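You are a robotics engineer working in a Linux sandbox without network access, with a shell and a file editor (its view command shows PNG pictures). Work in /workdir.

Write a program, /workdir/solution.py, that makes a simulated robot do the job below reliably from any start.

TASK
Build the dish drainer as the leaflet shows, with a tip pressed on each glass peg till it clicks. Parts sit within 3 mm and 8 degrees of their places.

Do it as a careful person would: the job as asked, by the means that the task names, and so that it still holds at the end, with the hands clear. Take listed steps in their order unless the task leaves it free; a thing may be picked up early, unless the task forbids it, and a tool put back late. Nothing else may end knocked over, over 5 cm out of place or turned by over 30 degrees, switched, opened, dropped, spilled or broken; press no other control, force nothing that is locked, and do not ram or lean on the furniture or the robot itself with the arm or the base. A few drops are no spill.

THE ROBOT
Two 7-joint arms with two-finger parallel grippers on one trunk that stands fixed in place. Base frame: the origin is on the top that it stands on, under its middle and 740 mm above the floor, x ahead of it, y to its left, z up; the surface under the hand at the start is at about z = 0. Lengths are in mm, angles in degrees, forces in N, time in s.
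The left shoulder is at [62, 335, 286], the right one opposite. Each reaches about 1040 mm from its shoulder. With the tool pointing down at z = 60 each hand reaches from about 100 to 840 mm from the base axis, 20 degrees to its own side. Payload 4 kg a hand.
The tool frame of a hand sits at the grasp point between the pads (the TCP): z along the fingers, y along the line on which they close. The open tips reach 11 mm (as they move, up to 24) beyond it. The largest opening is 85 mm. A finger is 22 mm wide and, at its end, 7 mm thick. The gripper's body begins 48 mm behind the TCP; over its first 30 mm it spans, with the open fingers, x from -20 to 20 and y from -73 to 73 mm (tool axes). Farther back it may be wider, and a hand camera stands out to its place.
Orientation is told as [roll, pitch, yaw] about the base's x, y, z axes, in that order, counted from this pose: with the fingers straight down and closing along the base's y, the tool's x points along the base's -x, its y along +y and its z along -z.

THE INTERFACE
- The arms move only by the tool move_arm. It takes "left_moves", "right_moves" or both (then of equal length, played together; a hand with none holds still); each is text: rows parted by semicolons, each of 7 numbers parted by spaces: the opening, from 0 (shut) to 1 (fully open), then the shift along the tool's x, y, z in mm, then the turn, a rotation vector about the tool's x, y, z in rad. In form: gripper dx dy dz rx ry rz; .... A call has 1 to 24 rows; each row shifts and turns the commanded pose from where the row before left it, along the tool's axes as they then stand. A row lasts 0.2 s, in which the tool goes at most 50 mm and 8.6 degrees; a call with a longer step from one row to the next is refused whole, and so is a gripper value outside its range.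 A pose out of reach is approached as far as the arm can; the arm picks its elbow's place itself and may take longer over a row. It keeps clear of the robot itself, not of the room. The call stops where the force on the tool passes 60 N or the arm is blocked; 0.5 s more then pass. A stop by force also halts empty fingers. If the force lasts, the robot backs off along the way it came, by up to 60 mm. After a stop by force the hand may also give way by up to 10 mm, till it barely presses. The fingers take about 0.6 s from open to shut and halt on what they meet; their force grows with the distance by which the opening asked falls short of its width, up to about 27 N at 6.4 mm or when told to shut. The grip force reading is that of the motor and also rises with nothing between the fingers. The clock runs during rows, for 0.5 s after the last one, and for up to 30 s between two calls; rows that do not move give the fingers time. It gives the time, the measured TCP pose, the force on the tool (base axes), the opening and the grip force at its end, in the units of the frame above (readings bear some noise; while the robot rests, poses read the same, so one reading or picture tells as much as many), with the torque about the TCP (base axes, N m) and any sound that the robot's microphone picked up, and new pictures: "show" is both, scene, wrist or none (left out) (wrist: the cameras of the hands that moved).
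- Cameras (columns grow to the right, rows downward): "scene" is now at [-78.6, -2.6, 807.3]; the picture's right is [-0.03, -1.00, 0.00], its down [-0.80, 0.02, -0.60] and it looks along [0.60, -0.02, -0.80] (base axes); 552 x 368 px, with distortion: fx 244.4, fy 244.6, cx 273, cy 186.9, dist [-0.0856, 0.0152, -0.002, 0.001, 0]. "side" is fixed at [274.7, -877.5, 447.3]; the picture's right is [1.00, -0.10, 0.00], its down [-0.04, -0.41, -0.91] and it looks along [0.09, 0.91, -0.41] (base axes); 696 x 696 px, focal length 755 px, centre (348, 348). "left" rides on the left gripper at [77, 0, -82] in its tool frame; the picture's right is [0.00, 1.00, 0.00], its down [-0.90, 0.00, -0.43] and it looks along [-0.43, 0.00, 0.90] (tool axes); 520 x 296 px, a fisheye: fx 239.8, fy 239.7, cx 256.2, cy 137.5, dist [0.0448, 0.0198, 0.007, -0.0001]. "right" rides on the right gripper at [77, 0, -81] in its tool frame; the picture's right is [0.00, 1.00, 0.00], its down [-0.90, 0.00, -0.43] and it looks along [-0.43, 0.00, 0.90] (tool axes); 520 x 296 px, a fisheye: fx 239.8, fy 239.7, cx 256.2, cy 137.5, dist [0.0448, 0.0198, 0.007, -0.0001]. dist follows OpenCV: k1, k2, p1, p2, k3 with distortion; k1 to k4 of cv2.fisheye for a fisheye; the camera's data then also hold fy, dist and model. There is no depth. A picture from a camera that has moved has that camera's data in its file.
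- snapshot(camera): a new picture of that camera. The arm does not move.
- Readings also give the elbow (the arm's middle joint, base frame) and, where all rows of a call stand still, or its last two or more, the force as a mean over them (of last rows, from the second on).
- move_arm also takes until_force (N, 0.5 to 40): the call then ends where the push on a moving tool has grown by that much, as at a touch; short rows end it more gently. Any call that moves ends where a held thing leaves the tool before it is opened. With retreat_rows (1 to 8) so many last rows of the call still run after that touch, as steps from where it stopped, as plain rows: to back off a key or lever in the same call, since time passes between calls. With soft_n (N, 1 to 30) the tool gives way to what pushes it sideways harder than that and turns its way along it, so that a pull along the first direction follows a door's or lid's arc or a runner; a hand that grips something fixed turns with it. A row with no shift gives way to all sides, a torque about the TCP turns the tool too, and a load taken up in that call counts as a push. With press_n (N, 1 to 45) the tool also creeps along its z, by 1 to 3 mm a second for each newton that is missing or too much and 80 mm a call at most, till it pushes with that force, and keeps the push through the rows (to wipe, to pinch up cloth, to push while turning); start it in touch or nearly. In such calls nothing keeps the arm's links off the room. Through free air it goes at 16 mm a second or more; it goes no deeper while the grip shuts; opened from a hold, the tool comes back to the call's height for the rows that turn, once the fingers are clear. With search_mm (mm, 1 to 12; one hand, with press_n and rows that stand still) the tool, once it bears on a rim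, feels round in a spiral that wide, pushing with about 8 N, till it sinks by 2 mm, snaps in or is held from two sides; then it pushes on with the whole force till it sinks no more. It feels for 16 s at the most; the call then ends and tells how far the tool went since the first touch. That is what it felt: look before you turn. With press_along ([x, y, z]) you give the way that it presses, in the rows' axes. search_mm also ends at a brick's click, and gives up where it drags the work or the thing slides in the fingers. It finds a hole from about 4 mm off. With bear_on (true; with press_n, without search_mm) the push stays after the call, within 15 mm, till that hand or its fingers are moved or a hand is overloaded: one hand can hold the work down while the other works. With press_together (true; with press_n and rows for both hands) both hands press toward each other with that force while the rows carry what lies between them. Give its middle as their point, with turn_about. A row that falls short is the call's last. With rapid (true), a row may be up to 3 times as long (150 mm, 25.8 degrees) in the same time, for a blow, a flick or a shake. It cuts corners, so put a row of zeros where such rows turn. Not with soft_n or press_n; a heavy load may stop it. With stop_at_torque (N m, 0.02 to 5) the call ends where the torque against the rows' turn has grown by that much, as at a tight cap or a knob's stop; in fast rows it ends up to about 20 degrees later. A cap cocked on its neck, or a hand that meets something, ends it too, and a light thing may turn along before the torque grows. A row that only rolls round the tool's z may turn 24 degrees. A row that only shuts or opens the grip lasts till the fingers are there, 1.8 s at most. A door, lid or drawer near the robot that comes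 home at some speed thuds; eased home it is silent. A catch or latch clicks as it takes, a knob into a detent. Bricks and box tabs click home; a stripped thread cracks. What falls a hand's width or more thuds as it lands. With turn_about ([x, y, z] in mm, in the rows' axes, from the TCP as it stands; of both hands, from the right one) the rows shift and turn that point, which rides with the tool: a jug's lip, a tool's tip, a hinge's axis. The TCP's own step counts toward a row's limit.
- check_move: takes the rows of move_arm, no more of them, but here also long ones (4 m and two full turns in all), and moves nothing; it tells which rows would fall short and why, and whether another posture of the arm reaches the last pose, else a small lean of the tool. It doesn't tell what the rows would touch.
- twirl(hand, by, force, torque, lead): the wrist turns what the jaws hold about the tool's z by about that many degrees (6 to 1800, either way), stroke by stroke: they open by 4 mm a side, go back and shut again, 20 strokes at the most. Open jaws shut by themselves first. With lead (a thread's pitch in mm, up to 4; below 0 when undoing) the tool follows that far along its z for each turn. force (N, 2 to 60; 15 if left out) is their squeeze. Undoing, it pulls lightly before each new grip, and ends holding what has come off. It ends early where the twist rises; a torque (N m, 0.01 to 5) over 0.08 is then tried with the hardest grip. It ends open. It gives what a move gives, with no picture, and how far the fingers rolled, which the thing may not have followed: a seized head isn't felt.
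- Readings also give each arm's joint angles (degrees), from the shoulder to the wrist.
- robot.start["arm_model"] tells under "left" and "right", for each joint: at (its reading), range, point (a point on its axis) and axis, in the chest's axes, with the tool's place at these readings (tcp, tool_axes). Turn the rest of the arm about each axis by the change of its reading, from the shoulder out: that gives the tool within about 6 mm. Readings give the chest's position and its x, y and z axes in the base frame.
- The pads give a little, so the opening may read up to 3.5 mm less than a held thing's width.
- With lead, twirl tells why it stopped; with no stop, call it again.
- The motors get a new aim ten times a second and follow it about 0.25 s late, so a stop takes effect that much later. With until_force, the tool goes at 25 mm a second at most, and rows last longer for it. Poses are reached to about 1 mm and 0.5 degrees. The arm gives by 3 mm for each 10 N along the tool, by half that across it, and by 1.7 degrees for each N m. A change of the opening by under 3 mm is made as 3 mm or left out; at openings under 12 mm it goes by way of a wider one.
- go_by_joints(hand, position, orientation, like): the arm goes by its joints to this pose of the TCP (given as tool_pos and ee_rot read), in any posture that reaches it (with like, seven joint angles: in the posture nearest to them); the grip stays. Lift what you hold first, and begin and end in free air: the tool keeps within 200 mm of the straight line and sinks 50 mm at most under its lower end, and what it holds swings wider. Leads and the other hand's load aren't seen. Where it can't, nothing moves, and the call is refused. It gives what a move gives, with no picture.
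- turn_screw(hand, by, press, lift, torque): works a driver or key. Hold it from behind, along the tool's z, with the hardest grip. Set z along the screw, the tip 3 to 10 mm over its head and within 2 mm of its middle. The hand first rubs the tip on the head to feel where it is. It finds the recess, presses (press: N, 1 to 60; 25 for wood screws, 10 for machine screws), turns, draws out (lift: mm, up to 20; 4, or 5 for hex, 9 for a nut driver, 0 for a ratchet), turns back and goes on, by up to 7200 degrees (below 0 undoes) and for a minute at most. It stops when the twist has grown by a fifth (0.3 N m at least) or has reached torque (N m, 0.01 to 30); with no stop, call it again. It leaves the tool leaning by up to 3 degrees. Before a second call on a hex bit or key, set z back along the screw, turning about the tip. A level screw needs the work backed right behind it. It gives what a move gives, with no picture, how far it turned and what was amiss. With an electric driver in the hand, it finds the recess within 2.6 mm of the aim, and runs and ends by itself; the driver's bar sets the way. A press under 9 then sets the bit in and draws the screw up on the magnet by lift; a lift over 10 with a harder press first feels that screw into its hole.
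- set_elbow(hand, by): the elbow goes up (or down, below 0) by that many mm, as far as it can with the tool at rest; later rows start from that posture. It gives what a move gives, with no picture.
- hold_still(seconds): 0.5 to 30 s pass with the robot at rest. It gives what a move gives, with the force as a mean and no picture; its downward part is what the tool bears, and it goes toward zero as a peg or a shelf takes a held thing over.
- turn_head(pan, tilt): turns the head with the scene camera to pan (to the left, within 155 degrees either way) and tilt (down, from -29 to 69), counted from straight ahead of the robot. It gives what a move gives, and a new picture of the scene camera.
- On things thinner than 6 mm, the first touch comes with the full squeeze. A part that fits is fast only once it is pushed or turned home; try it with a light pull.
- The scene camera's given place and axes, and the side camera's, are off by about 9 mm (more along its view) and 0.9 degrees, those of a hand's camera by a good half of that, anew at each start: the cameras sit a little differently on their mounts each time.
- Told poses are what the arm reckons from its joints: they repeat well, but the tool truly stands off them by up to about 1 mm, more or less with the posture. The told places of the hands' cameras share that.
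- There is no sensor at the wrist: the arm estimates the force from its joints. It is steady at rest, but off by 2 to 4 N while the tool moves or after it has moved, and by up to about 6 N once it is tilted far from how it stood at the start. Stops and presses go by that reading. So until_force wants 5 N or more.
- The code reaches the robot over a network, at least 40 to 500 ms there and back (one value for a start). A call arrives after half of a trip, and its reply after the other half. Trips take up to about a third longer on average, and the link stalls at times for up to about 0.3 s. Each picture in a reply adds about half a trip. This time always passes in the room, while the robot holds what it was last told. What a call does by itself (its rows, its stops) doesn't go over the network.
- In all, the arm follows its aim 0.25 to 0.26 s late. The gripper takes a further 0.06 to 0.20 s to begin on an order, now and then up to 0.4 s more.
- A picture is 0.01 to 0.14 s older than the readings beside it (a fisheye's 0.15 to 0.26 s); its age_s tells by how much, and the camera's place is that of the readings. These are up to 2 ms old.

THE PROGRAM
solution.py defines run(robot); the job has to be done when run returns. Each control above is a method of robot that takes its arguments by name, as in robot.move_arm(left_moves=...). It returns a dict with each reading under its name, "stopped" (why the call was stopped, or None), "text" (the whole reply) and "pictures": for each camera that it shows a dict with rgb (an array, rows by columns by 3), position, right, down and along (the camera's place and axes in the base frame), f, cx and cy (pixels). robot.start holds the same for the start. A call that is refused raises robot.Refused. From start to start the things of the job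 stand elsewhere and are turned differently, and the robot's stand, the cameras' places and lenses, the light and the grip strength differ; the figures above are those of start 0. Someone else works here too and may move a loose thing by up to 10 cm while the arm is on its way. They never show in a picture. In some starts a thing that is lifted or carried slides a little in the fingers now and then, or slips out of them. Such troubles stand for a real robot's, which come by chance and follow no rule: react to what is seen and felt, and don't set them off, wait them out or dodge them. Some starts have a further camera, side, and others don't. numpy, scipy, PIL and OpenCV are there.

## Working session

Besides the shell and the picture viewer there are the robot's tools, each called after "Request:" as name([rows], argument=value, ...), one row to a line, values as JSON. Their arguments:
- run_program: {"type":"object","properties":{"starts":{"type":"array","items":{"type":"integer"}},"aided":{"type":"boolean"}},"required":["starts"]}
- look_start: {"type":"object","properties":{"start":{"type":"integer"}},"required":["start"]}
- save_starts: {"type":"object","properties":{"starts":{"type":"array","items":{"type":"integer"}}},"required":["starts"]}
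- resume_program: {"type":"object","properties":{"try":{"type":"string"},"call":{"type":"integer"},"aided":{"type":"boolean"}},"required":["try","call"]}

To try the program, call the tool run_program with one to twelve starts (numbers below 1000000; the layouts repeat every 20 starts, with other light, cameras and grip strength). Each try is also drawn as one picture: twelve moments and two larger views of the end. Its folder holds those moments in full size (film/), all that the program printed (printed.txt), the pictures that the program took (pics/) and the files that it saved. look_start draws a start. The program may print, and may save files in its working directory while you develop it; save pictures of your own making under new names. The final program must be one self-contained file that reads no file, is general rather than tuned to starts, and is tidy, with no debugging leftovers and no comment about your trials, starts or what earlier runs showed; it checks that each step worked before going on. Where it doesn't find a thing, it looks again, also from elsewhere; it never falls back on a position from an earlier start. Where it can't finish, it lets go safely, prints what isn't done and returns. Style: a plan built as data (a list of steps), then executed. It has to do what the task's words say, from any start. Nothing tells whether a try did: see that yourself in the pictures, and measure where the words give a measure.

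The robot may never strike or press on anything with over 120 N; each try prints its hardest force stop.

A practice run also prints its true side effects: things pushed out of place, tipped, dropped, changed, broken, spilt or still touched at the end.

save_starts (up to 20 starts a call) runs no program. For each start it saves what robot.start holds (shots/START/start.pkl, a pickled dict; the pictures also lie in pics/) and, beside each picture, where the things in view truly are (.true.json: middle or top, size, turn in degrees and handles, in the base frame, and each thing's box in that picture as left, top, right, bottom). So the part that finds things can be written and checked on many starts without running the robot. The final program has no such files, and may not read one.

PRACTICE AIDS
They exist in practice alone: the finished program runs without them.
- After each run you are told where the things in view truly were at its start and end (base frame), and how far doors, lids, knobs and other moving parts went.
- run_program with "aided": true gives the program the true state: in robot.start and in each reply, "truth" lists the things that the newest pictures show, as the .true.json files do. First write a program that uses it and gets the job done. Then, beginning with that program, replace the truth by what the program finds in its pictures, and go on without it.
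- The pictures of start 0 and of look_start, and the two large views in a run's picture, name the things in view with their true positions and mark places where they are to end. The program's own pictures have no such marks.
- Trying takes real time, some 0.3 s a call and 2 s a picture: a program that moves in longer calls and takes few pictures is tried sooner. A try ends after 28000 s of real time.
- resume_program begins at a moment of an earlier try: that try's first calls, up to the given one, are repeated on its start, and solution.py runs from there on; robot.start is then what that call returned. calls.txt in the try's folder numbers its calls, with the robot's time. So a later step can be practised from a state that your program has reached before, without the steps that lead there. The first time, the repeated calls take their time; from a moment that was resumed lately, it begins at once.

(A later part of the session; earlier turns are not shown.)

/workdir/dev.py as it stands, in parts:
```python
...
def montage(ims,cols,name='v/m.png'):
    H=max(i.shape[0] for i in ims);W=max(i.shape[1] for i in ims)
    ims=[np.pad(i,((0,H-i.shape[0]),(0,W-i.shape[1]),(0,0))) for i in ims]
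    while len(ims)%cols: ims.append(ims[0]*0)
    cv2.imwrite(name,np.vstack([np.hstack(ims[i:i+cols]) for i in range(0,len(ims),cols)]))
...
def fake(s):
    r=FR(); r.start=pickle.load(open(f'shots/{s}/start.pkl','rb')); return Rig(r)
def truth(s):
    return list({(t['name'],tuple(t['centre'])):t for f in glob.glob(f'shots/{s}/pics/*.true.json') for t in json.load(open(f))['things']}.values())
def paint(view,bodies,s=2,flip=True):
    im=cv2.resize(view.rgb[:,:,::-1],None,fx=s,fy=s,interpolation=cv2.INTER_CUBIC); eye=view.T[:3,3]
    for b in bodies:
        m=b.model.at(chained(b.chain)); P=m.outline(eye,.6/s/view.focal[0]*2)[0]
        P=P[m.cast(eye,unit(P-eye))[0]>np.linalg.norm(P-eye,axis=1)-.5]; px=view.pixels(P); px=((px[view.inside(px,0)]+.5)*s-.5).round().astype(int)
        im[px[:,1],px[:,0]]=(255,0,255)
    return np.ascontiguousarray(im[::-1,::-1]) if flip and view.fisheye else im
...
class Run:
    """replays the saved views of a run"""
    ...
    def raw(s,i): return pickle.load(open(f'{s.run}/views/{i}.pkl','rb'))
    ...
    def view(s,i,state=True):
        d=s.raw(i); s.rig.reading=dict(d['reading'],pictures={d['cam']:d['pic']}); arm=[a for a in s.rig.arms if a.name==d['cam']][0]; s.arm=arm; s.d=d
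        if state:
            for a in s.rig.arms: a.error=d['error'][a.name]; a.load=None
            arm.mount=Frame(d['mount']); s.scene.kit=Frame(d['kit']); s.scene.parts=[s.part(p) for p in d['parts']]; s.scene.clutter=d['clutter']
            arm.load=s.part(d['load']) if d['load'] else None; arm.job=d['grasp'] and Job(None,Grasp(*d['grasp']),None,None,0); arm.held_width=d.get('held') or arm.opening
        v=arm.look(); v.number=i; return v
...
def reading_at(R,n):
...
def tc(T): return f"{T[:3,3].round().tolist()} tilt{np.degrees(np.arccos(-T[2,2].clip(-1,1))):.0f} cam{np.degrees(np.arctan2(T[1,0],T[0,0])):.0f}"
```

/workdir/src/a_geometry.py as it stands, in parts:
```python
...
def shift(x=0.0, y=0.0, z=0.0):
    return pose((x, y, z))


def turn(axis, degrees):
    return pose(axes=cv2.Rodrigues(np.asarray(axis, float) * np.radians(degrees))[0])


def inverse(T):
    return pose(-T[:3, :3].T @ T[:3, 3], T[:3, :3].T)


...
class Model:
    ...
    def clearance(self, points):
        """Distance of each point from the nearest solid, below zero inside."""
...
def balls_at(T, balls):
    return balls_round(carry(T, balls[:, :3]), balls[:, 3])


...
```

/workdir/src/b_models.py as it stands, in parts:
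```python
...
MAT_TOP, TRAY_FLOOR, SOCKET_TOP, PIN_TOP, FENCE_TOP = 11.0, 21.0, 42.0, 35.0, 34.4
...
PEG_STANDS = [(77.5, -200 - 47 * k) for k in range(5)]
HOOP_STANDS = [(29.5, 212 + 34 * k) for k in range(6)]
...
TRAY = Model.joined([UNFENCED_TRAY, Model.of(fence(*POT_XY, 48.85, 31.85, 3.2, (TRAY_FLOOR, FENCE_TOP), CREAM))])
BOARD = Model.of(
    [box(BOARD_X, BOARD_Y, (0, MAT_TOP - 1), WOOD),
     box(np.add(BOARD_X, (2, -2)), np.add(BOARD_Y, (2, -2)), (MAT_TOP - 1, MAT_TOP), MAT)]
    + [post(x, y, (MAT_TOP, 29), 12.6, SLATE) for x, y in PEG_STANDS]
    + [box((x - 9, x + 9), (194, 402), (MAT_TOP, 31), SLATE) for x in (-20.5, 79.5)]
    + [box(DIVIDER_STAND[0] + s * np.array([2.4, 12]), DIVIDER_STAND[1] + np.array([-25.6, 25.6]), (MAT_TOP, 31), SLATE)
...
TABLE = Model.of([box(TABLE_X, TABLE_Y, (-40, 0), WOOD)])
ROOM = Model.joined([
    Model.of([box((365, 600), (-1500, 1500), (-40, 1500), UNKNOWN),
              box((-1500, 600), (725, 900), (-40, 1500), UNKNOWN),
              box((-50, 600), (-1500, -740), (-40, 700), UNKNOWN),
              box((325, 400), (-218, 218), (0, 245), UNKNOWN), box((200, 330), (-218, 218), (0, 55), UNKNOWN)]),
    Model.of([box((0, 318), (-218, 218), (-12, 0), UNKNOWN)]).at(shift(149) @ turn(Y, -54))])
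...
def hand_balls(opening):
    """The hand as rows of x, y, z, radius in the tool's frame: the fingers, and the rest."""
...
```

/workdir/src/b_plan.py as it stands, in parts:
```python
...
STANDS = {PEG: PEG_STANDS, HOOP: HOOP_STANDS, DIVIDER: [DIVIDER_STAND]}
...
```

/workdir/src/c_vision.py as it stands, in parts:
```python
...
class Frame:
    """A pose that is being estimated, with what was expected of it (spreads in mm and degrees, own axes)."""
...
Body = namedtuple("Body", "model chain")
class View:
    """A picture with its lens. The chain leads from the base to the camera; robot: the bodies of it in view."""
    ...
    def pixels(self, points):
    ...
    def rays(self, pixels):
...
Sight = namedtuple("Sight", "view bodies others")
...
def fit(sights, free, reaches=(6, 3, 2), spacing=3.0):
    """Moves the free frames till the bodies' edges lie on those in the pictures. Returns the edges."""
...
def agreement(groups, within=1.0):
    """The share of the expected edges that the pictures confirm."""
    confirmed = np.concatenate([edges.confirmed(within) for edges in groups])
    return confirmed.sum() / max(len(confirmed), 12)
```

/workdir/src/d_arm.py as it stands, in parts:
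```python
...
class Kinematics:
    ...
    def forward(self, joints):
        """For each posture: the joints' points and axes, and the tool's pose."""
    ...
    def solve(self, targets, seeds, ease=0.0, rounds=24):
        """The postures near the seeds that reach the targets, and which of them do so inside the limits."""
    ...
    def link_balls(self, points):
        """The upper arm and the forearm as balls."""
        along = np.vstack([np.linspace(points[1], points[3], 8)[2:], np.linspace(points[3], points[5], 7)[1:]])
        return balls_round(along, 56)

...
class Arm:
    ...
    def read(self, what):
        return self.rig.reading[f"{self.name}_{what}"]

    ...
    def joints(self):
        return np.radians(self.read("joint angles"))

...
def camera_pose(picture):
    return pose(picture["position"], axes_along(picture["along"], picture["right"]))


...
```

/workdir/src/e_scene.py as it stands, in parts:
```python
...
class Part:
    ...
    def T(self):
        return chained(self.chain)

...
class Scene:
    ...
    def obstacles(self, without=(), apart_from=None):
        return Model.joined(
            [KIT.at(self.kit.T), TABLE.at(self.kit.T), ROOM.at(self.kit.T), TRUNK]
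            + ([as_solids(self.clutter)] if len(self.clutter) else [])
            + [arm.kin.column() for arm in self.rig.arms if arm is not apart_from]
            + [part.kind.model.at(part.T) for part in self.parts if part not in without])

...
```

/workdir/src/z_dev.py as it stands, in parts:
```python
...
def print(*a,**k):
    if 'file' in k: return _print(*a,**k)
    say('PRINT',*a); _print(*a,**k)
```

View /workdir/runs/024_start75/film.png

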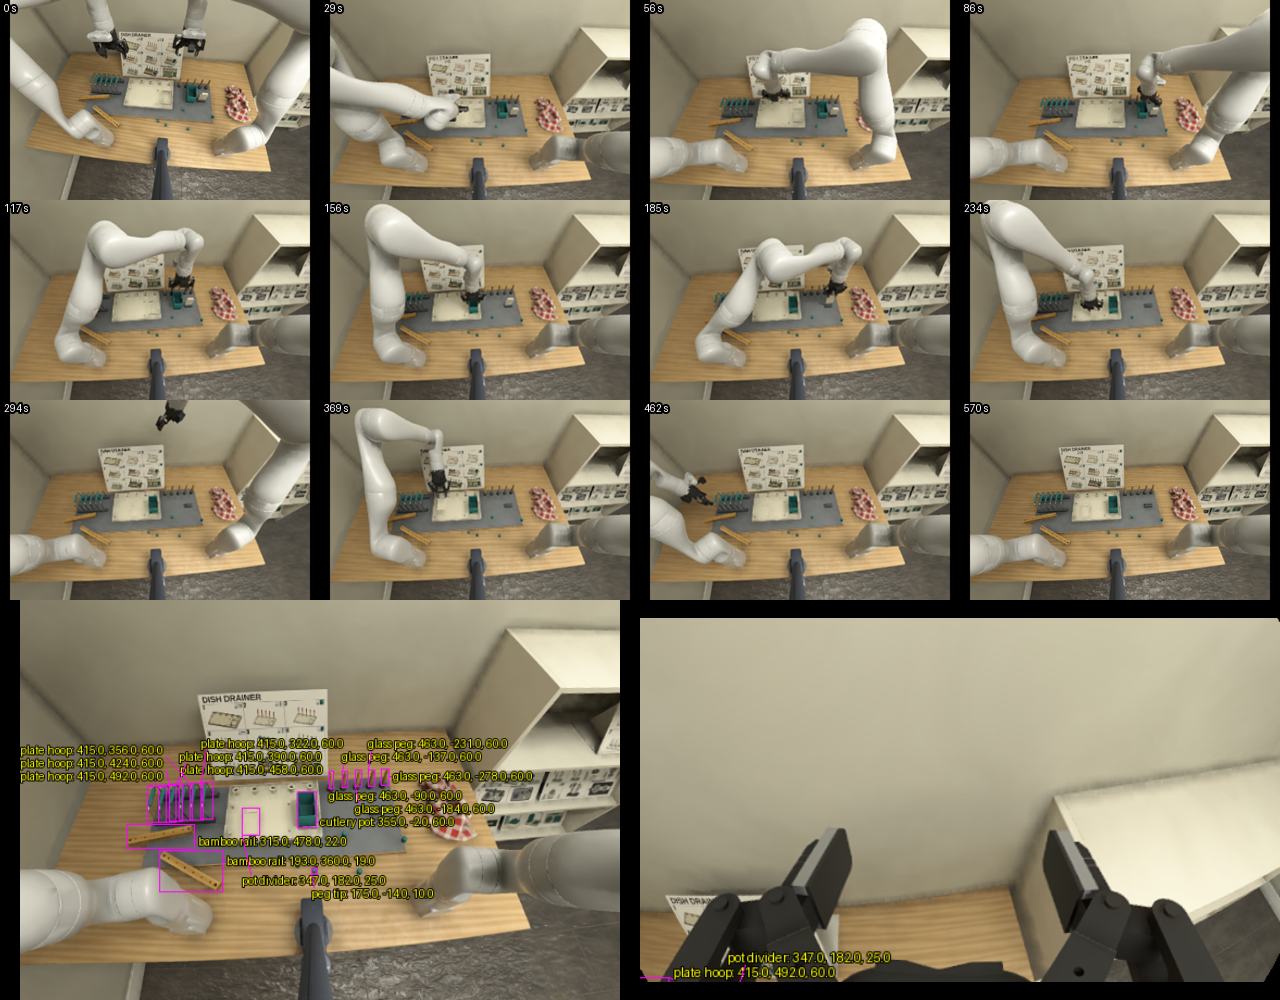

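```bash
cd /workdir && export OMP_NUM_THREADS=1 OPENBLAS_NUM_THREADS=1; sed -n '2230,2285p' runs/024_start75/replies.txt | cut -c1-300; cat > t64.py <<'E'
exec(open('dev.py').read())
R=Run('024_start75'); R.view(21)
print('kit',R.scene.kit.T[:3,3])
for n in (99,100,120,121):
    print(reading_at(R,n)[:300]); a=R.rig.arms[0]
    P=a.kin.forward(a.joints[None])[0][0]; print(P.round()); print(tc(a.T), np.degrees(a.joints))
    B=a.kin.link_balls(P); S=R.scene.obstacles(apart_from=a); print((S.clearance(B[:,:3])-B[:,3]).round())
    H=balls_at(a.T,hand_balls(a.opening)[1]); print((S.clearance(H[:,:3])-H[:,3]).round())
E
python3 t64.py
```

```text
head pan, tilt: [-3.1, 58.0]
--- 100 move_arm {'left_moves': '0.55529 0.13606 -0.35494 -0.00655 0.00026 0.00156 0.00288; 0..'}
time: 279.8
left_tool_pos: [433.7, 120.6, 88.8]
left_ee_rot: [-0.1, 45.2, -0.4]
left_contact_force: [0.2, 0.6, -1.1]
left_ft_torque: [0.07, 0.05, 0.17]
left_gripper_width: 47.3
left_grip_force: 0.0
left_joint angles: [5.7, 66.4, -33.0, 62.0, 8.2, 97.8, 146.6]
left_elbow: [443.1, 298.0, 456.9]
right_tool_pos: [466.5, -399.5, 753.9]
right_ee_rot: [0.1, 68.0, 170.1]
right_contact_force: [-0.8, -1.5, -2.4]
right_ft_torque: [0.36, -0.42, 0.3]
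right_gripper_width: 85.1
right_grip_force: 0.0
right_joint angles: [-9.4, -17.9, 0.1, 72.1, 0.6, 57.8, -0.4]
right_elbow: [-68.0, -313.9, 686.0]
left joints allow a turn about the tool's z of: [60.0, -360.0]
the left forearm leant on something, up to 22 N
chest position: [0.0, 0.1, 285.6]
chest axes: [[1.0, 0.0, 0.0001], [0.0, 1.0, 0.0], [-0.0001, 0.0, 1.0]]
head pan, tilt: [-3.1, 58.0]
stops so far: 1
stopped in row 3 (left hand): the arm was blocked (forearm on something outside); the commanded pose is now the measured one
--- 101 move_arm {'left_moves': '0.55529 19.01653 -0.03057 -18.96561 0.00000 0.00000 0.00000;..'}
time: 281.6
left_tool_pos: [433.5, 121.1, 142.4]
left_ee_rot: [-0.1, 45.2, -0.3]
left_contact_force: [0.9, 1.4, -2.9]
left_ft_torque: [-0.12, 0.28, 0.27]
left_gripper_width: 47.3
left_grip_force: 0.0
left_joint angles: [5.3, 62.1, -34.3, 60.8, 6.6, 102.9, 145.1]
left_elbow: [429.2, 302.0, 486.0]
right_tool_pos: [466.6, -399.4, 753.8]
right_ee_rot: [0.1, 67.9, 170.1]
right_contact_force: [-0.8, -1.4, -2.5]
right_ft_torque: [0.35, -0.42, 0.28]
right_gripper_width: 85.1
right_grip_force: 0.0
right_joint angles: [-9.4, -17.9, 0.1, 72.1, 0.6, 57.8, -0.4]
right_elbow: [-68.0, -313.9, 686.0]
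left joints allow a turn about the tool's z of: [60.0, -360.0]
the left forearm leant on something, up to 5 N
chest position: [0.0, 0.1, 285.6]
chest axes: [[1.0, 0.0, 0.0], [0.0, 1.0, 0.0], [0.0, 0.0, 1.0]]
head pan, tilt: [-3.1, 58.0]
stops so far: 1
--- 102 go_by_joints {'hand': 'left', 'position': [578.8421536505673, 232.04069435158314, 388.35359728293304], 'like': '[-2.2728578272242705, 22.016909240652073, -17.0187718714951,..', 'orientation': [-10.492079411894807, 6.485777093988505, 93.60697982224188]}
time: 286.3
left_tool_pos: [578.4, 232.1, 388.1]
left_ee_rot: [-10.3, 6.3, 93.4]
left_contact_force: [1.2, -2.6, 1.0]
left_ft_torque: [0.28, 0.08, -0.04]
kit [385.56 110.17   0.34]
go_by_joints {'hand': 'left', 'position': [432.0083380704159, 121.44505035803991, 142.5007259976909], 'like': '[5.299446087405241, 61.80909531814523, -33.92054453089097, 6..', 'orientation': '[-0.08158081576593824, 45.28962098029141, -0.234716232868610..'}
[[ 60. 330. 157.]
 [ 60. 336. 286.]
 [246. 324. 385.]
 [428. 302. 488.]
 [576. 181. 404.]
 [652. 122. 360.]
 [533. 122. 242.]]
[433.0, 122.0, 143.0] tilt45 cam-180 [  5.4  61.8 -33.7  61.3   6.2 102.7 145.2]
[258. 253. 257. 271. 294. 267. 230. 192. 155. 118.  80.  43.]
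[103. 113. 110. 122. 128. 140. 132.  90.  91.  89. 110. 111. 126. 132. 129. 110. 103.  96.  87.  78. 181. 189.  84.  80. 171. 172. 172.]
move_arm {'left_moves': '0.55529 0.13606 -0.35494 -0.00655 0.00026 0.00156 0.00288; 0..'}
[[ 60. 330. 157.]
 [ 60. 336. 286.]
 [253. 323. 370.]
 [443. 299. 457.]
 [582. 179. 358.]
 [653. 120. 306.]
 [534. 121. 188.]]
[434.0, 121.0, 89.0] tilt45 cam180 [  5.7  66.4 -33.   62.    8.2  97.8 146.6]
[249. 239. 238. 247. 268. 252. 217. 182. 147. 112.  71.  28.]
[ 49.  60.  56.  69.  74.  89.  96.  51.  62.  59.  70.  77.  90.  96.  75.  77.  70.  63.  55.  46. 137. 149.  51.  47. 139. 139. 139.]
go_by_joints {'hand': 'left', 'position': '[430.46486797289344, 121.37163656540106, 142.50681174556493]..', 'like': '[15.611263293596977, 57.00071906130763, -6.9636594224082105,..', 'orientation': '[-0.09537739346920206, -45.33374512070061, -178.166393410435..'}
[[ 60. 330. 157.]
 [ 61. 335. 286.]
 [233. 293. 400.]
 [401. 239. 515.]
 [566. 163. 412.]
 [650. 127. 360.]
 [531. 124. 242.]]
[431.0, 122.0, 143.0] tilt45 cam2 [ 15.8  57.1  -6.9  63.  -10.7 102.3 -21.8]
[267. 270. 280. 298. 324. 294. 252. 211. 169. 128.  86.  44.]
[ 91.  90.  88. 110. 111. 127. 132. 114. 103. 110. 122. 128. 142. 134. 129. 111. 104.  97.  89.  79.  45.  79. 172. 176.  63.  62.  62.]
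move_arm {'left_moves': '0.55529 -0.09673 -0.17294 -0.05327 -0.00399 -0.00234 -0.0004..'}
[[ 60. 330. 157.]
 [ 61. 335. 286.]
 [242. 291. 384.]
 [419. 235. 484.]
 [572. 163. 362.]
 [651. 130. 300.]
 [532. 126. 183.]]
[431.0, 122.0, 83.0] tilt45 cam2 [ 15.7  62.   -6.5  64.3 -10.5  96.4 -20.3]
[258. 255. 260. 274. 298. 276. 237. 199. 160. 121.  74.  25.]
[ 56.  45.  54.  64.  71.  85.  89.  55.  44.  51.  63.  69.  82.  89.  69.  76.  69.  61.  53.  45.  10.  44. 126. 141.  28.  27.  26.]
```

```bash
cd /workdir && export OMP_NUM_THREADS=1 OPENBLAS_NUM_THREADS=1; ls runs/024_start75/pics | head; ls shots | tr '\n' ' '; ls shots/15/pics; cat > t64.py <<'E'
exec(open('dev.py').read())
R=Run('024_start75'); ims=[]
for i in (0,1,2,4):
    v=R.view(i); v=R.view(i); R.scene.kit=Frame(R.raw(21)['kit'])
    ims.append(paint(v,[Body(ROOM,[R.scene.kit]),Body(BOARD,[R.scene.kit])],1))
st=pickle.load(open('runs/024_start75/start.pkl','rb'))
for k,p in st['pictures'].items():
    if k in('scene','side'):
        v=View(p,[Frame(camera_pose(p))],[]); ims.append(paint(v,[Body(ROOM,[R.scene.kit]),Body(BOARD,[R.scene.kit])],1))
montage(ims,2)
E
python3 t64.py
```

```text
000_left.json
000_left.png
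000_right.json
000_right.png
000_scene.json
000_scene.png
000_side.json
000_side.png
001_scene.json
001_scene.png
0 1 10 11 12 13 14 15 16 17 18 19 2 3 4 5 6 7 8 9 000_left.json
000_left.png
000_left.true.json
000_right.json
000_right.png
000_right.true.json
000_scene.json
000_scene.png
000_scene.true.json
000_side.json
000_side.png
000_side.true.jsonTraceback (most recent call last):
  File "/workdir/t64.py", line 7, in <module>
    for k,p in st['pictures'].items():
               ~~^^^^^^^^^^^^
KeyError: 'pictures'
```

```bash
cd /workdir && export OMP_NUM_THREADS=1 OPENBLAS_NUM_THREADS=1; cat runs/024_start75/pics/000_side.json; cat > t64.py <<'E'
exec(open('dev.py').read())
R=Run('024_start75'); ims=[]
for i in (0,2):
    v=R.view(i); v=R.view(i); R.scene.kit=Frame(R.raw(21)['kit'])
    ims.append(paint(v,[Body(ROOM,[R.scene.kit]),Body(BOARD,[R.scene.kit])],1))
st=pickle.load(open('shots/15/start.pkl','rb'))
for k,p in st['pictures'].items():
    if k in('scene','side'):
        v=View(p,[Frame(camera_pose(p))],[]); ims.append(paint(v,[Body(ROOM,[R.scene.kit]),Body(BOARD,[R.scene.kit])],1))
montage(ims,2)
E
python3 t64.py
```

```text
{"position": [132.9, -773.1, 377.0], "right": [0.9553, -0.2957, 0.0], "down": [-0.0941, -0.3041, -0.948], "along": [0.2803, 0.9056, -0.3184], "f": 864.9, "cx": 348.0, "cy": 348.0, "age_s": 0.023}
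```

View /workdir/v/m.png

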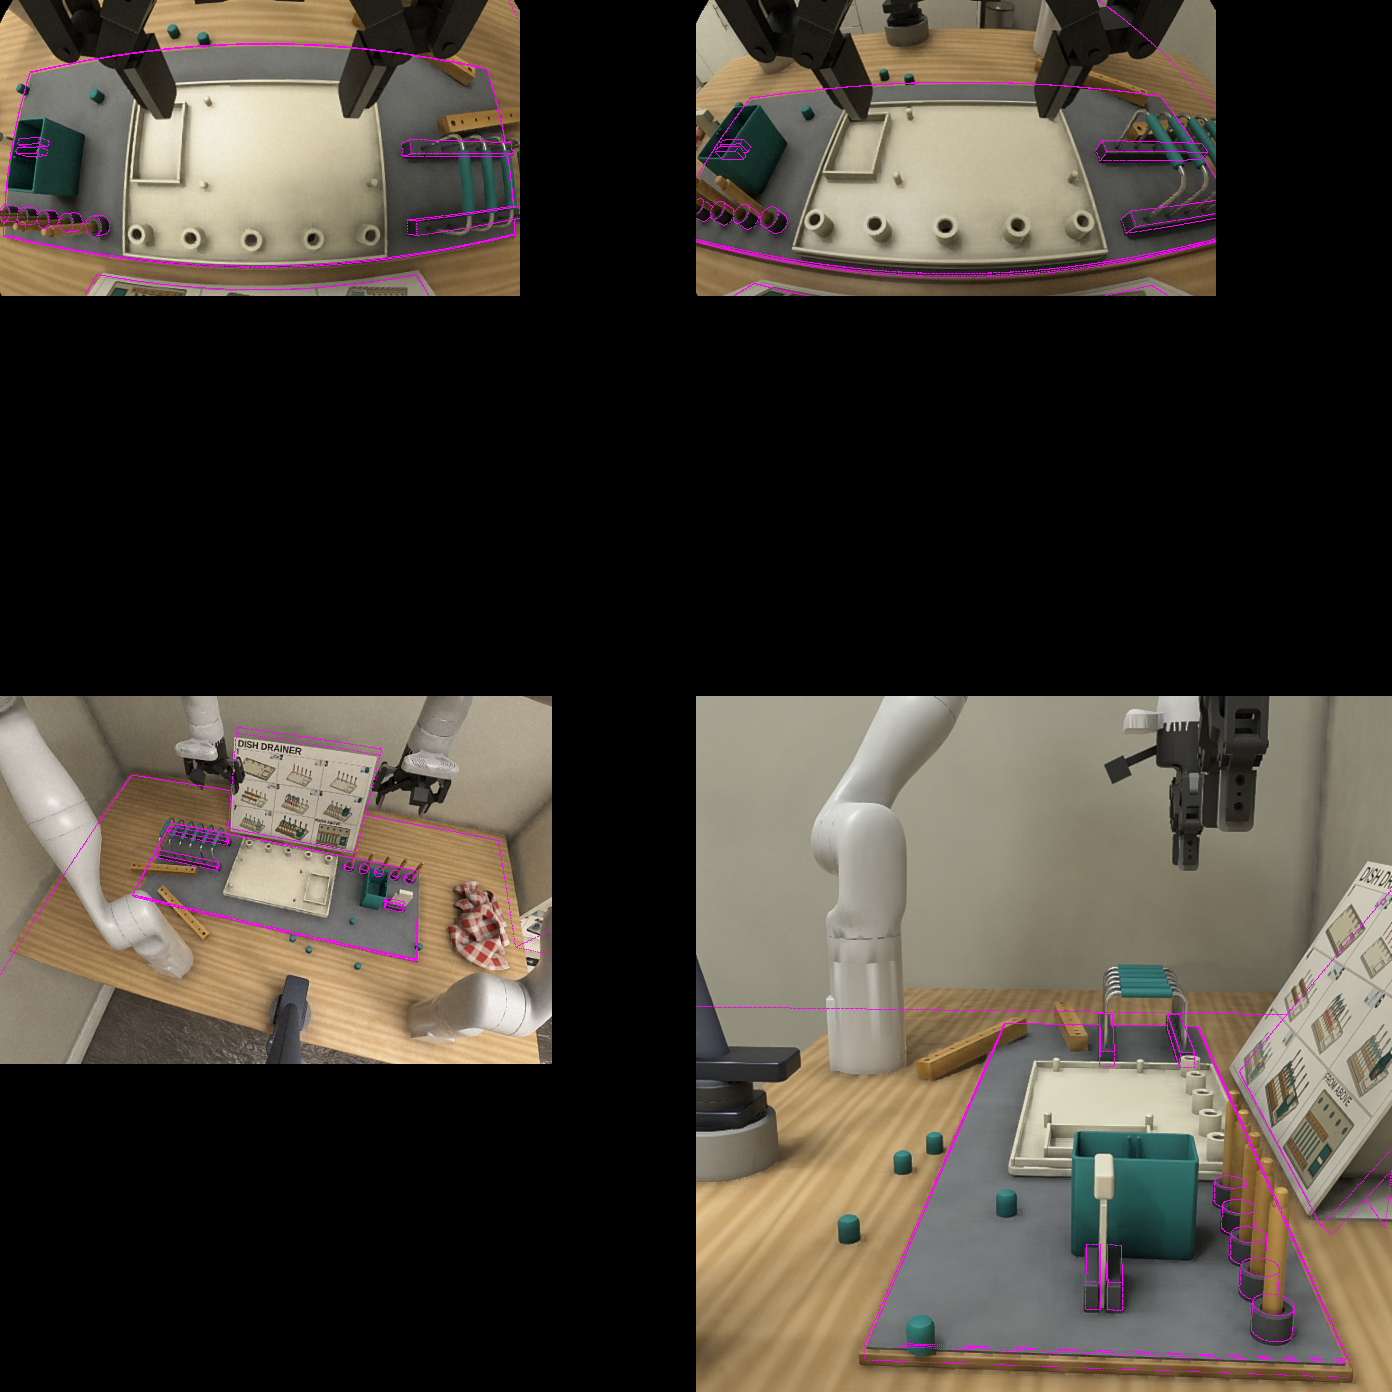

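```bash
cd /workdir && export OMP_NUM_THREADS=1 OPENBLAS_NUM_THREADS=1; cat > t64.py <<'E'
exec(open('dev.py').read())
print([ (t['name'],t['centre'],t.get('yaw')) for t in truth(15)][:30])
ims=[]
for s in range(20):
    st=pickle.load(open(f'shots/{s}/start.pkl','rb'))
    print(s,list(st['pictures']), st['pictures'].get('side',{}).get('position'))
    if 'side' in st['pictures']:
        im=cv2.resize(st['pictures']['side']['rgb'][:,:,::-1],(280,280),interpolation=cv2.INTER_AREA); cv2.putText(im,str(s),(5,20),0,.7,(0,0,255),2); ims.append(im)
montage(ims,5)
E
python3 t64.py
```

```text
[('bamboo rail', [193.0, 360.0, 19.0], -119.0), ('bamboo rail', [315.0, 478.0, 22.0], 99.0), ('plate hoop', [415.0, 492.0, 60.0], -90.0), ('plate hoop', [415.0, 458.0, 60.0], -90.0), ('plate hoop', [415.0, 424.0, 60.0], -90.0), ('plate hoop', [415.0, 390.0, 60.0], -90.0), ('plate hoop', [415.0, 356.0, 60.0], -90.0), ('plate hoop', [415.0, 322.0, 60.0], -90.0), ('glass peg', [463.0, -90.0, 60.0], -90.0), ('glass peg', [463.0, -137.0, 60.0], -90.0), ('glass peg', [463.0, -184.0, 60.0], -90.0), ('glass peg', [463.0, -231.0, 60.0], -90.0), ('glass peg', [463.0, -278.0, 60.0], -90.0), ('cutlery pot', [381.0, -161.0, 50.0], -91.0), ('pot divider', [358.0, -235.0, 58.0], -90.0), ('peg tip', [175.0, -14.0, 10.0], 125.0)]
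0 ['scene', 'right', 'left', 'side'] [ 274.7 -877.5  447.3]
1 ['scene', 'right', 'left', 'side'] [  224.1 -1250.8   570.1]
2 ['scene', 'right', 'left', 'side'] [   56.5 -1181.8   599.5]
3 ['scene', 'right', 'left', 'side'] [  78.9 -627.3  367.4]
4 ['scene', 'right', 'left', 'side'] [  218.1 -1182.6   450.1]
5 ['scene', 'right', 'left', 'side'] [ 221.8 -915.2  482.5]
6 ['scene', 'right', 'left', 'side'] [ 315.6 -796.   494.2]
7 ['scene', 'right', 'left', 'side'] [ 160.9 -816.3  573.2]
8 ['scene', 'right', 'left', 'side'] [  -75.  -1197.6   627.3]
9 ['scene', 'right', 'left', 'side'] [  373.8 -1104.5   472.4]
10 ['scene', 'right', 'left', 'side'] [ -228.  -1247.1   634.8]
11 ['scene', 'right', 'left', 'side'] [ 257.  -852.8  440.4]
12 ['scene', 'right', 'left', 'side'] [  46.  -992.4  465.2]
13 ['scene', 'right', 'left', 'side'] [ 167.9 -935.1  411.9]
14 ['scene', 'right', 'left', 'side'] [ 346.5 -609.9  495.5]
15 ['scene', 'right', 'left', 'side'] [ 348.4 -779.7  329.5]
16 ['scene', 'right', 'left', 'side'] [ 329.9 -798.6  465.5]
17 ['scene', 'right', 'left', 'side'] [  -35.8 -1000.7   557.5]
18 ['scene', 'right', 'left', 'side'] [ 403.3 -618.8  381.4]
19 ['scene', 'right', 'left', 'side'] [ 142.  -768.2  435. ]
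```

View /workdir/v/m.png

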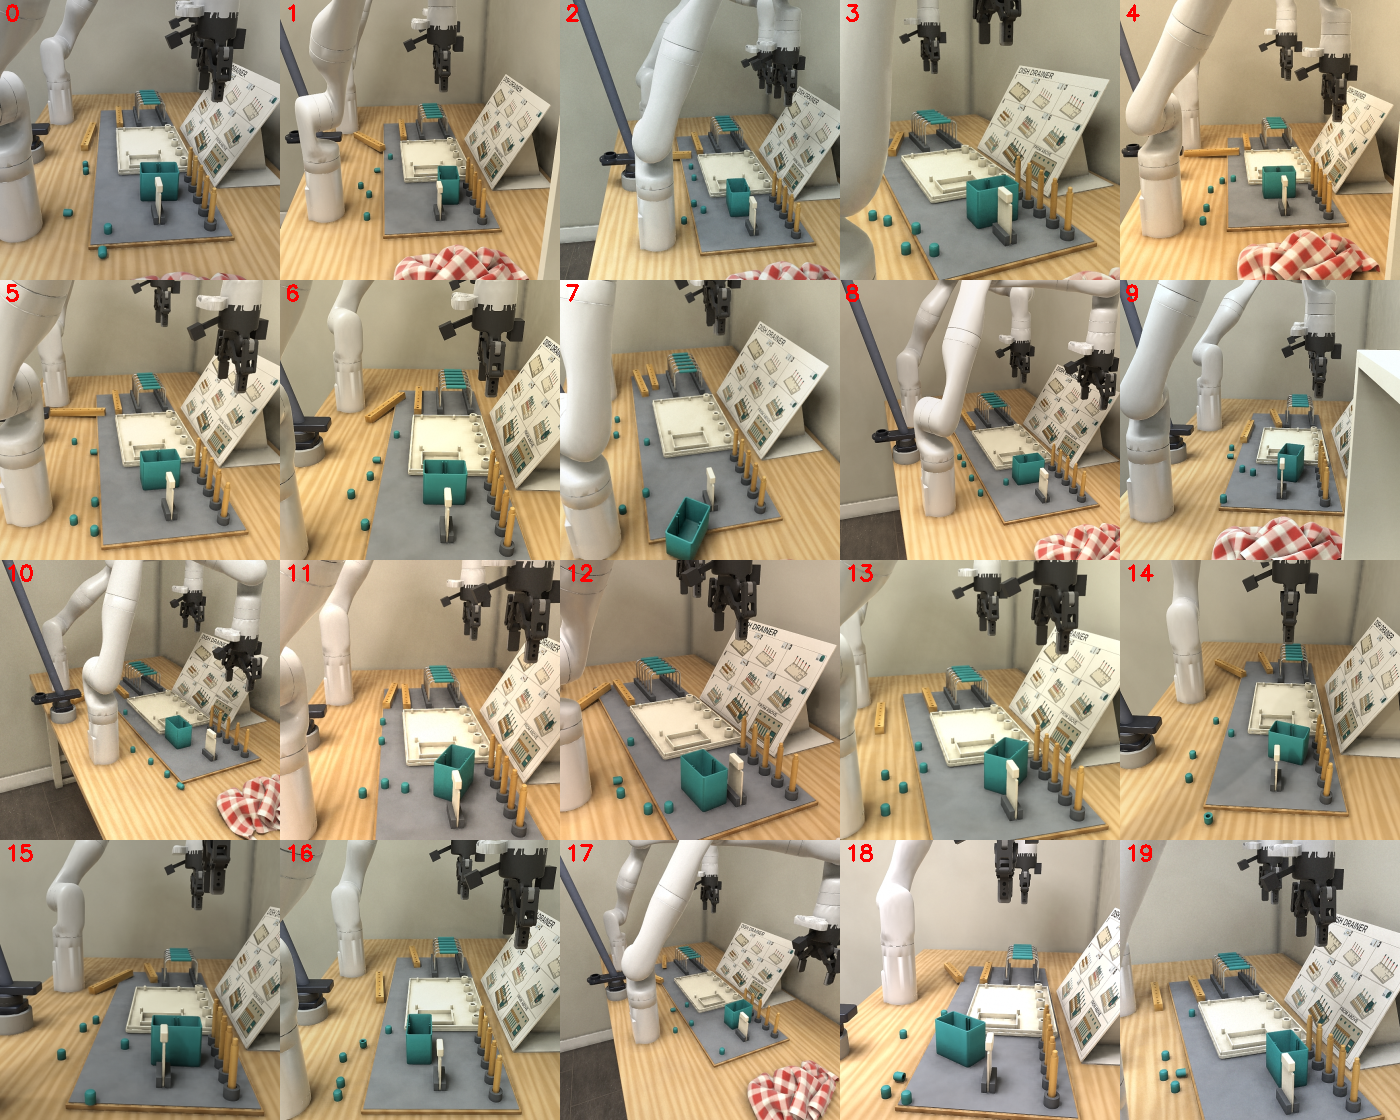

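```bash
cd /workdir && cat src/c_vision.py
```

```text
# ---------------------------------------------------------------- pictures and model fitting


class Frame:
    """A pose that is being estimated, with what was expected of it (spreads in mm and degrees, own axes)."""

    def __init__(self, T, mm=1.0, degrees=1.0):
        self.T, self.expected = T.copy(), T.copy()
        self.spread = np.r_[np.ones(3) * mm, np.radians(np.ones(3) * degrees)]


def chained(frames):
    T = np.eye(4)
    for frame in frames:
        T = T @ frame.T
    return T


Body = namedtuple("Body", "model chain")


class View:
    """A picture with its lens. The chain leads from the base to the camera; robot: the bodies of it in view."""

    def __init__(self, picture, chain, robot):
        self.chain, self.robot = chain, robot
        self.rgb = np.ascontiguousarray(picture["rgb"])
        self.smooth = cv2.GaussianBlur(self.rgb.astype(np.float32), (0, 0), 0.6)
        self.focal = np.array([picture["f"], picture.get("fy", picture["f"])])
        self.middle = np.array([picture["cx"], picture["cy"]])
        self.dist = np.array(picture.get("dist", np.zeros(5)), float)
        self.fisheye = picture.get("model") == "fisheye"
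        self.size = np.array(self.rgb.shape[1::-1])

    @property
    def T(self):
        return chained(self.chain)

    def bent(self, xy):
        """The lens's distortion of ideal picture coordinates."""
        r2, k = (xy ** 2).sum(-1, keepdims=True), self.dist
        if self.fisheye:
            return xy * (1 + r2 * (k[0] + r2 * (k[1] + r2 * (k[2] + r2 * k[3]))))
        r2 = np.minimum(r2, 3.0)
        return (xy * (1 + r2 * (k[0] + r2 * (k[1] + r2 * k[4])))
                + 2 * xy * (xy * k[[3, 2]]).sum(-1, keepdims=True) + r2 * k[[3, 2]])

    def pixels(self, points):
        p = carry(inverse(self.T), points)
        if self.fisheye:
            off = np.linalg.norm(p[..., :2], axis=-1, keepdims=True) + 1e-9
            xy = p[..., :2] / off * np.arctan2(off, p[..., 2:])
        else:
            xy = p[..., :2] / np.maximum(p[..., 2:], 1e-3)
        return self.bent(xy) * self.focal + self.middle

    def rays(self, pixels):
        target = (np.asarray(pixels, float) - self.middle) / self.focal
        xy = target.copy()
        for _ in range(12):
            xy += 0.8 * (target - self.bent(xy))
        if self.fisheye:
            angle = np.linalg.norm(xy, axis=-1, keepdims=True) + 1e-9
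            local = np.concatenate([xy * np.sin(angle) / angle, np.cos(angle)], -1)
        else:
            local = unit(np.concatenate([xy, np.ones_like(xy[..., :1])], -1))
        return local @ self.T[:3, :3].T

    def on_level(self, pixels, z):
        """Where the rays through these pixels meet a level plane."""
        rays, eye = self.rays(pixels), self.T[:3, 3]
        return eye + rays * (z - eye[2]) / np.minimum(rays[..., 2:], -1e-3)

    def inside(self, pixels, margin=3):
        return ((pixels >= margin) & (pixels <= self.size - 1 - margin)).all(-1)

    def colours(self, pixels):
        flat = pixels.reshape(-1, 2).astype(np.float32)
        flat = np.pad(flat, ((0, 256 - len(flat) % 256), (0, 0))).reshape(-1, 256, 2)
        found = cv2.remap(self.smooth, flat, None, cv2.INTER_CUBIC, borderMode=cv2.BORDER_REPLICATE)
        return found.reshape(-1, 3)[:pixels.size // 2].reshape(*pixels.shape[:-1], 3)


def placed(bodies):
    return Model.joined([body.model.at(chained(body.chain)) for body in bodies])


def expected_colours(scene, eye, rays):
    _, index, normal = scene.cast(eye, rays)
    colour = np.where(index[:, None] < 0, np.nan, scene.colour[index])
    return colour * (0.68 + 0.32 * normal[:, 2:].clip(0, 1))


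# Shadows make brightness a poor guide, so colours are compared with most of it taken out.
SHADING = np.eye(3) - 0.65 / 3


class Edges:
    """The edges that a body should show in a view, each with the change of colour across it."""

    def __init__(self, view, body, scene, spacing=3.0):
        self.view, self.body = view, body
        T, eye = chained(body.chain), view.T[:3, 3]
        points, tangents = body.model.at(T).outline(eye, spacing / view.focal[0])
        pixels = view.pixels(points)
        keep = view.inside(pixels)
        points, tangents, pixels = points[keep], tangents[keep], pixels[keep]
        keep = scene.cast(eye, unit(points - eye))[0] > np.linalg.norm(points - eye, axis=1) - 0.5
        points, tangents, pixels = points[keep], tangents[keep], pixels[keep]
        normals = unit(view.pixels(points + 0.1 * tangents) - pixels)[:, ::-1] * (1, -1)
        sides = view.rays(np.vstack([pixels + d * normals for d in (-1.8, -0.4, 0.4, 1.8)]))
        colours = expected_colours(scene, eye, sides).reshape(4, -1, 3)
        step, wide_step = colours[2] - colours[1], colours[3] - colours[0]
        keep = (np.linalg.norm(step, axis=1) > 28) & ((unit(step) * wide_step).sum(1) > 22)
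        self.local = carry(inverse(T), points[keep])
        self.normals, self.change = normals[keep], unit(step[keep] @ SHADING)
        self.found, self.weight = pixels[keep], np.zeros(keep.sum())

    def points(self):
        return carry(chained(self.body.chain), self.local)

    def search(self, reach):
        """Finds each edge in the picture, within so many pixels of its expected place."""
        pixels = self.view.pixels(self.points())
        offsets = np.arange(-reach - 1, reach + 1.01, 0.5)
        profile = self.view.colours(pixels[:, None] + offsets[:, None] * self.normals[:, None])
        slope = (profile[:, 2:] - profile[:, :-2]) @ SHADING
        fitting = np.einsum("nkc,nc->nk", slope, self.change)
        fitting *= fitting > 0.45 * np.linalg.norm(slope, axis=2)
        before, middle, after = fitting[:, :-2], fitting[:, 1:-1], fitting[:, 2:]
        offsets = offsets[2:-2]
        peaks = middle * ((middle >= before) & (middle > after))
        k = (np.sqrt(peaks) * np.exp(-0.5 * (offsets / reach) ** 2)).argmax(1)
        row = np.arange(len(k))
        bend = before[row, k] - 2 * middle[row, k] + after[row, k] - 1e-6
        fine = (0.25 * (before[row, k] - after[row, k]) / bend).clip(-0.25, 0.25)
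        self.found = pixels + (offsets[k] + fine)[:, None] * self.normals
        self.weight = ((peaks[row, k] - 1) / 4).clip(0, 1)

    def errors(self):
        return ((self.view.pixels(self.points()) - self.found) * self.normals).sum(1)

    def slopes(self, free):
        """How each error changes with each free frame's six numbers."""
        points = self.points()
        moved = self.view.pixels(points[:, None] + 0.01 * np.eye(3)) - self.view.pixels(points)[:, None]
        by_point = np.einsum("nkp,np->nk", moved, self.normals) / 0.01
        result = np.zeros((len(points), len(free), 6))
        for chain, sign in ((self.body.chain, 1), (self.view.chain, -1)):
            for depth, frame in enumerate(chain):
                if frame in free:
                    T = chained(chain[:depth + 1])
                    result[:, free.index(frame)] += sign * np.hstack(
                        [by_point @ T[:3, :3], np.cross(points - T[:3, 3], by_point) @ T[:3, :3]])
        return result.reshape(len(points), 6 * len(free))

    def confirmed(self, within=1.0):
        return (self.weight > 0.15) & (abs(self.errors()) < within)


Sight = namedtuple("Sight", "view bodies others")
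EDGE_NOISE = 0.7


def fit(sights, free, reaches=(6, 3, 2), spacing=3.0):
    """Moves the free frames till the bodies' edges lie on those in the pictures. Returns the edges."""
    precision = np.concatenate([1 / frame.spread ** 2 for frame in free])
    for reach in reaches:
        groups = []
        for sight in sights:
            scene = placed(sight.bodies + sight.others)
            groups += [Edges(sight.view, body, scene, spacing) for body in sight.bodies]
        for edges in groups:
            edges.search(reach)
        slopes = np.vstack([edges.slopes(free) for edges in groups])
        errors = np.concatenate([edges.errors() for edges in groups])
        weight = np.concatenate([edges.weight for edges in groups]) / EDGE_NOISE ** 2
        strayed = np.concatenate([twist_of(inverse(frame.expected) @ frame.T) for frame in free])
        step = np.zeros(len(precision))
        for scale in np.geomspace(reach / 2, max(0.45, reach / 6), 6):
            trust = weight / (1 + ((errors + slopes @ step) / scale) ** 2)
            step = -np.linalg.solve(slopes.T @ (slopes * trust[:, None]) + np.diag(precision),
                                    slopes.T @ (trust * errors) + precision * strayed)
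        for frame, twist in zip(free, step.reshape(-1, 6)):
            frame.T = frame.T @ from_twist(twist)
    return groups


def agreement(groups, within=1.0):
    """The share of the expected edges that the pictures confirm."""
    confirmed = np.concatenate([edges.confirmed(within) for edges in groups])
    return confirmed.sum() / max(len(confirmed), 12)
```

```bash
cd /workdir && export OMP_NUM_THREADS=1 OPENBLAS_NUM_THREADS=1; cat > t64.py <<'E'
exec(open('dev.py').read())
def kit_of(s):
    tr=truth(s); pegs=np.array(sorted([t['centre'] for t in tr if t['name']=='glass peg'],key=lambda c:-c[1])); ho=np.array(sorted([t['centre'] for t in tr if t['name']=='plate hoop'],key=lambda c:c[1]))
    A=np.array(PEG_STANDS+HOOP_STANDS); B=np.vstack([pegs,ho])[:,:2]; assert len(A)==len(B)
    a,b=A-A.mean(0),B-B.mean(0); yaw=np.arctan2((a[:,0]*b[:,1]-a[:,1]*b[:,0]).sum(),(a*b).sum())
    return shift(*B.mean(0),0)@turn(Z,np.degrees(yaw))@shift(*-A.mean(0),0)
V={}
for s,k in [(1,'side'),(3,'side'),(7,'side'),(15,'scene'),(7,'scene'),(3,'scene')]:
    st=pickle.load(open(f'shots/{s}/start.pkl','rb')); p=st['pictures'][k]; kit=Frame(np.eye(4))
    v=View(p,[Frame(inverse(kit_of(s))@camera_pose(p),12,1.5)],[])
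    bodies=[Body(TRAY,[kit]),Body(BOARD,[kit])]+[Body(kd.model,[Frame(shift(*xy,MAT_TOP))]) for kd in STANDS for xy in STANDS[kd]]
    print(s,k,agreement(fit([Sight(v,bodies,[Body(TABLE,[kit])])],v.chain,(20,14,8,4,2),2.0)))
    V[s,k]=v
if __name__=='__main__':
  ims=[]
  for key,v in V.items():
    sc=1 if key[1]=='side' else 2
    im=paint(v,[Body(ROOM,[kit]),Body(BOARD,[kit])],sc); c=(v.pixels(np.array([230,0,130.]))*sc).astype(int)
    im=np.pad(im,((240,240),(240,240),(0,0)))[c[1]:c[1]+480,c[0]:c[0]+480].copy(); print(key,c-240,sc)
    ims.append(im)
  montage(ims,3)
E
python3 t64.py
```

```text
1 side 0.8407944514501892
3 side 0.7325660121868652
7 side 0.8253191489361702
15 scene 0.8921787709497206
7 scene 0.8088154269972452
3 scene 0.8334274421230943
(1, 'side') [307  73] 1
(3, 'side') [238  61] 1
(7, 'side') [265  17] 1
(15, 'scene') [358 -42] 2
(7, 'scene') [274 -57] 2
(3, 'scene') [365  41] 2
```

View /workdir/v/m.png

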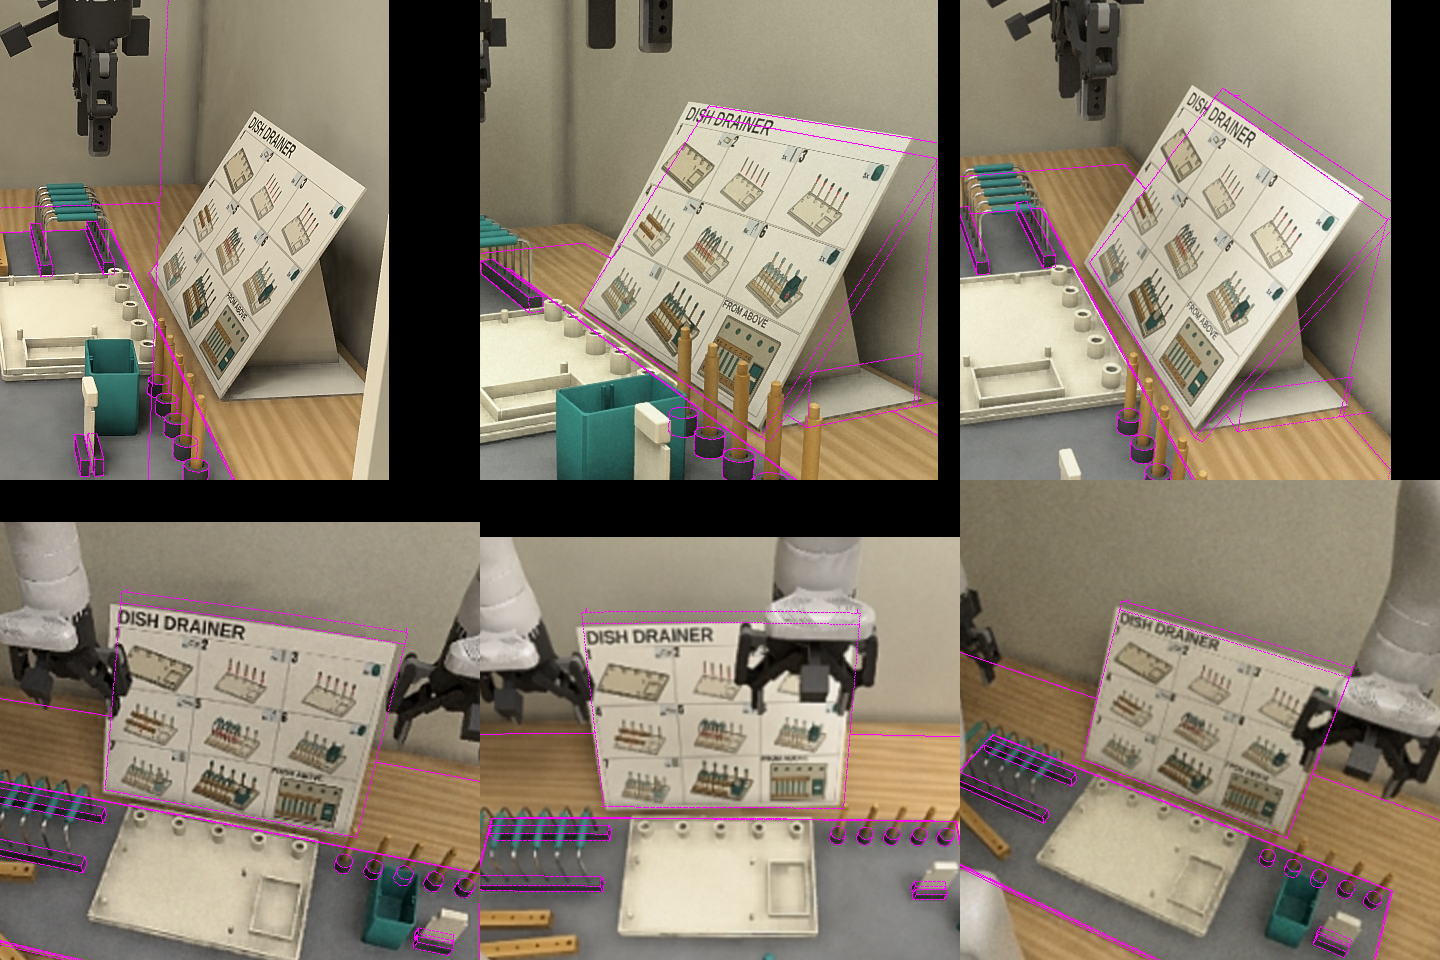

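```bash
cd /workdir && export OMP_NUM_THREADS=1 OPENBLAS_NUM_THREADS=1; cat > t65.py <<'E'
__name__='x'
exec(open('t64.py').read())
D={(1,'side'):([307,73],(0,0),1,dict(TL=(254,111),TR=(366,189),BL=(150,272),BR=(221,397))),
(3,'side'):([238,61],(480,0),1,dict(TL=(688,101),TR=(912,138),BL=(581,305),BR=(760,428))),
(7,'side'):([265,17],(960,0),1,dict(TL=(1191,85),TR=(1363,198),BL=(1085,263),BR=(1195,427))),
(15,'scene'):([358,-42],(0,480),2,dict(TL=(112,604),TR=(402,642),BL=(103,790),BR=(353,833))),
(7,'scene'):([274,-57],(480,480),2,dict(TL=(577,627),BL=(603,805),BR=(842,806))),
(3,'scene'):([365,41],(960,480),2,dict(TL=(1115,608),TR=(1348,680),BL=(1083,760),BR=(1286,832)))}
for c in ('TL','TR','BL','BR'):
    A=np.zeros((3,3));b=np.zeros(3);L=[]
    for k,(o,t,s,P) in D.items():
        if c in P:
            px=(np.array(P[c])-t+o+.5)/s-.5; r=V[k].rays(px[None])[0]; e=V[k].T[:3,3]; M=np.eye(3)-np.outer(r,r); A+=M; b+=M@e; L.append((M,e))
    p=np.linalg.solve(A,b); print(c,p.round(),[round(np.linalg.norm(M@(p-e)),1) for M,e in L])
E
python3 t65.py | tail -4
```

```text
TL [298. 216. 262.] [np.float64(6.0), np.float64(5.7), np.float64(9.3), np.float64(4.4), np.float64(3.0), np.float64(4.4)]
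TR [ 298. -214.  264.] [np.float64(2.9), np.float64(0.4), np.float64(3.4), np.float64(3.8), np.float64(6.3)]
BL [148. 217.   2.] [np.float64(3.4), np.float64(4.3), np.float64(6.3), np.float64(3.5), np.float64(2.5), np.float64(3.7)]
BR [ 151. -213.    8.] [np.float64(1.1), np.float64(1.6), np.float64(2.1), np.float64(2.5), np.float64(3.4), np.float64(3.5)]
```

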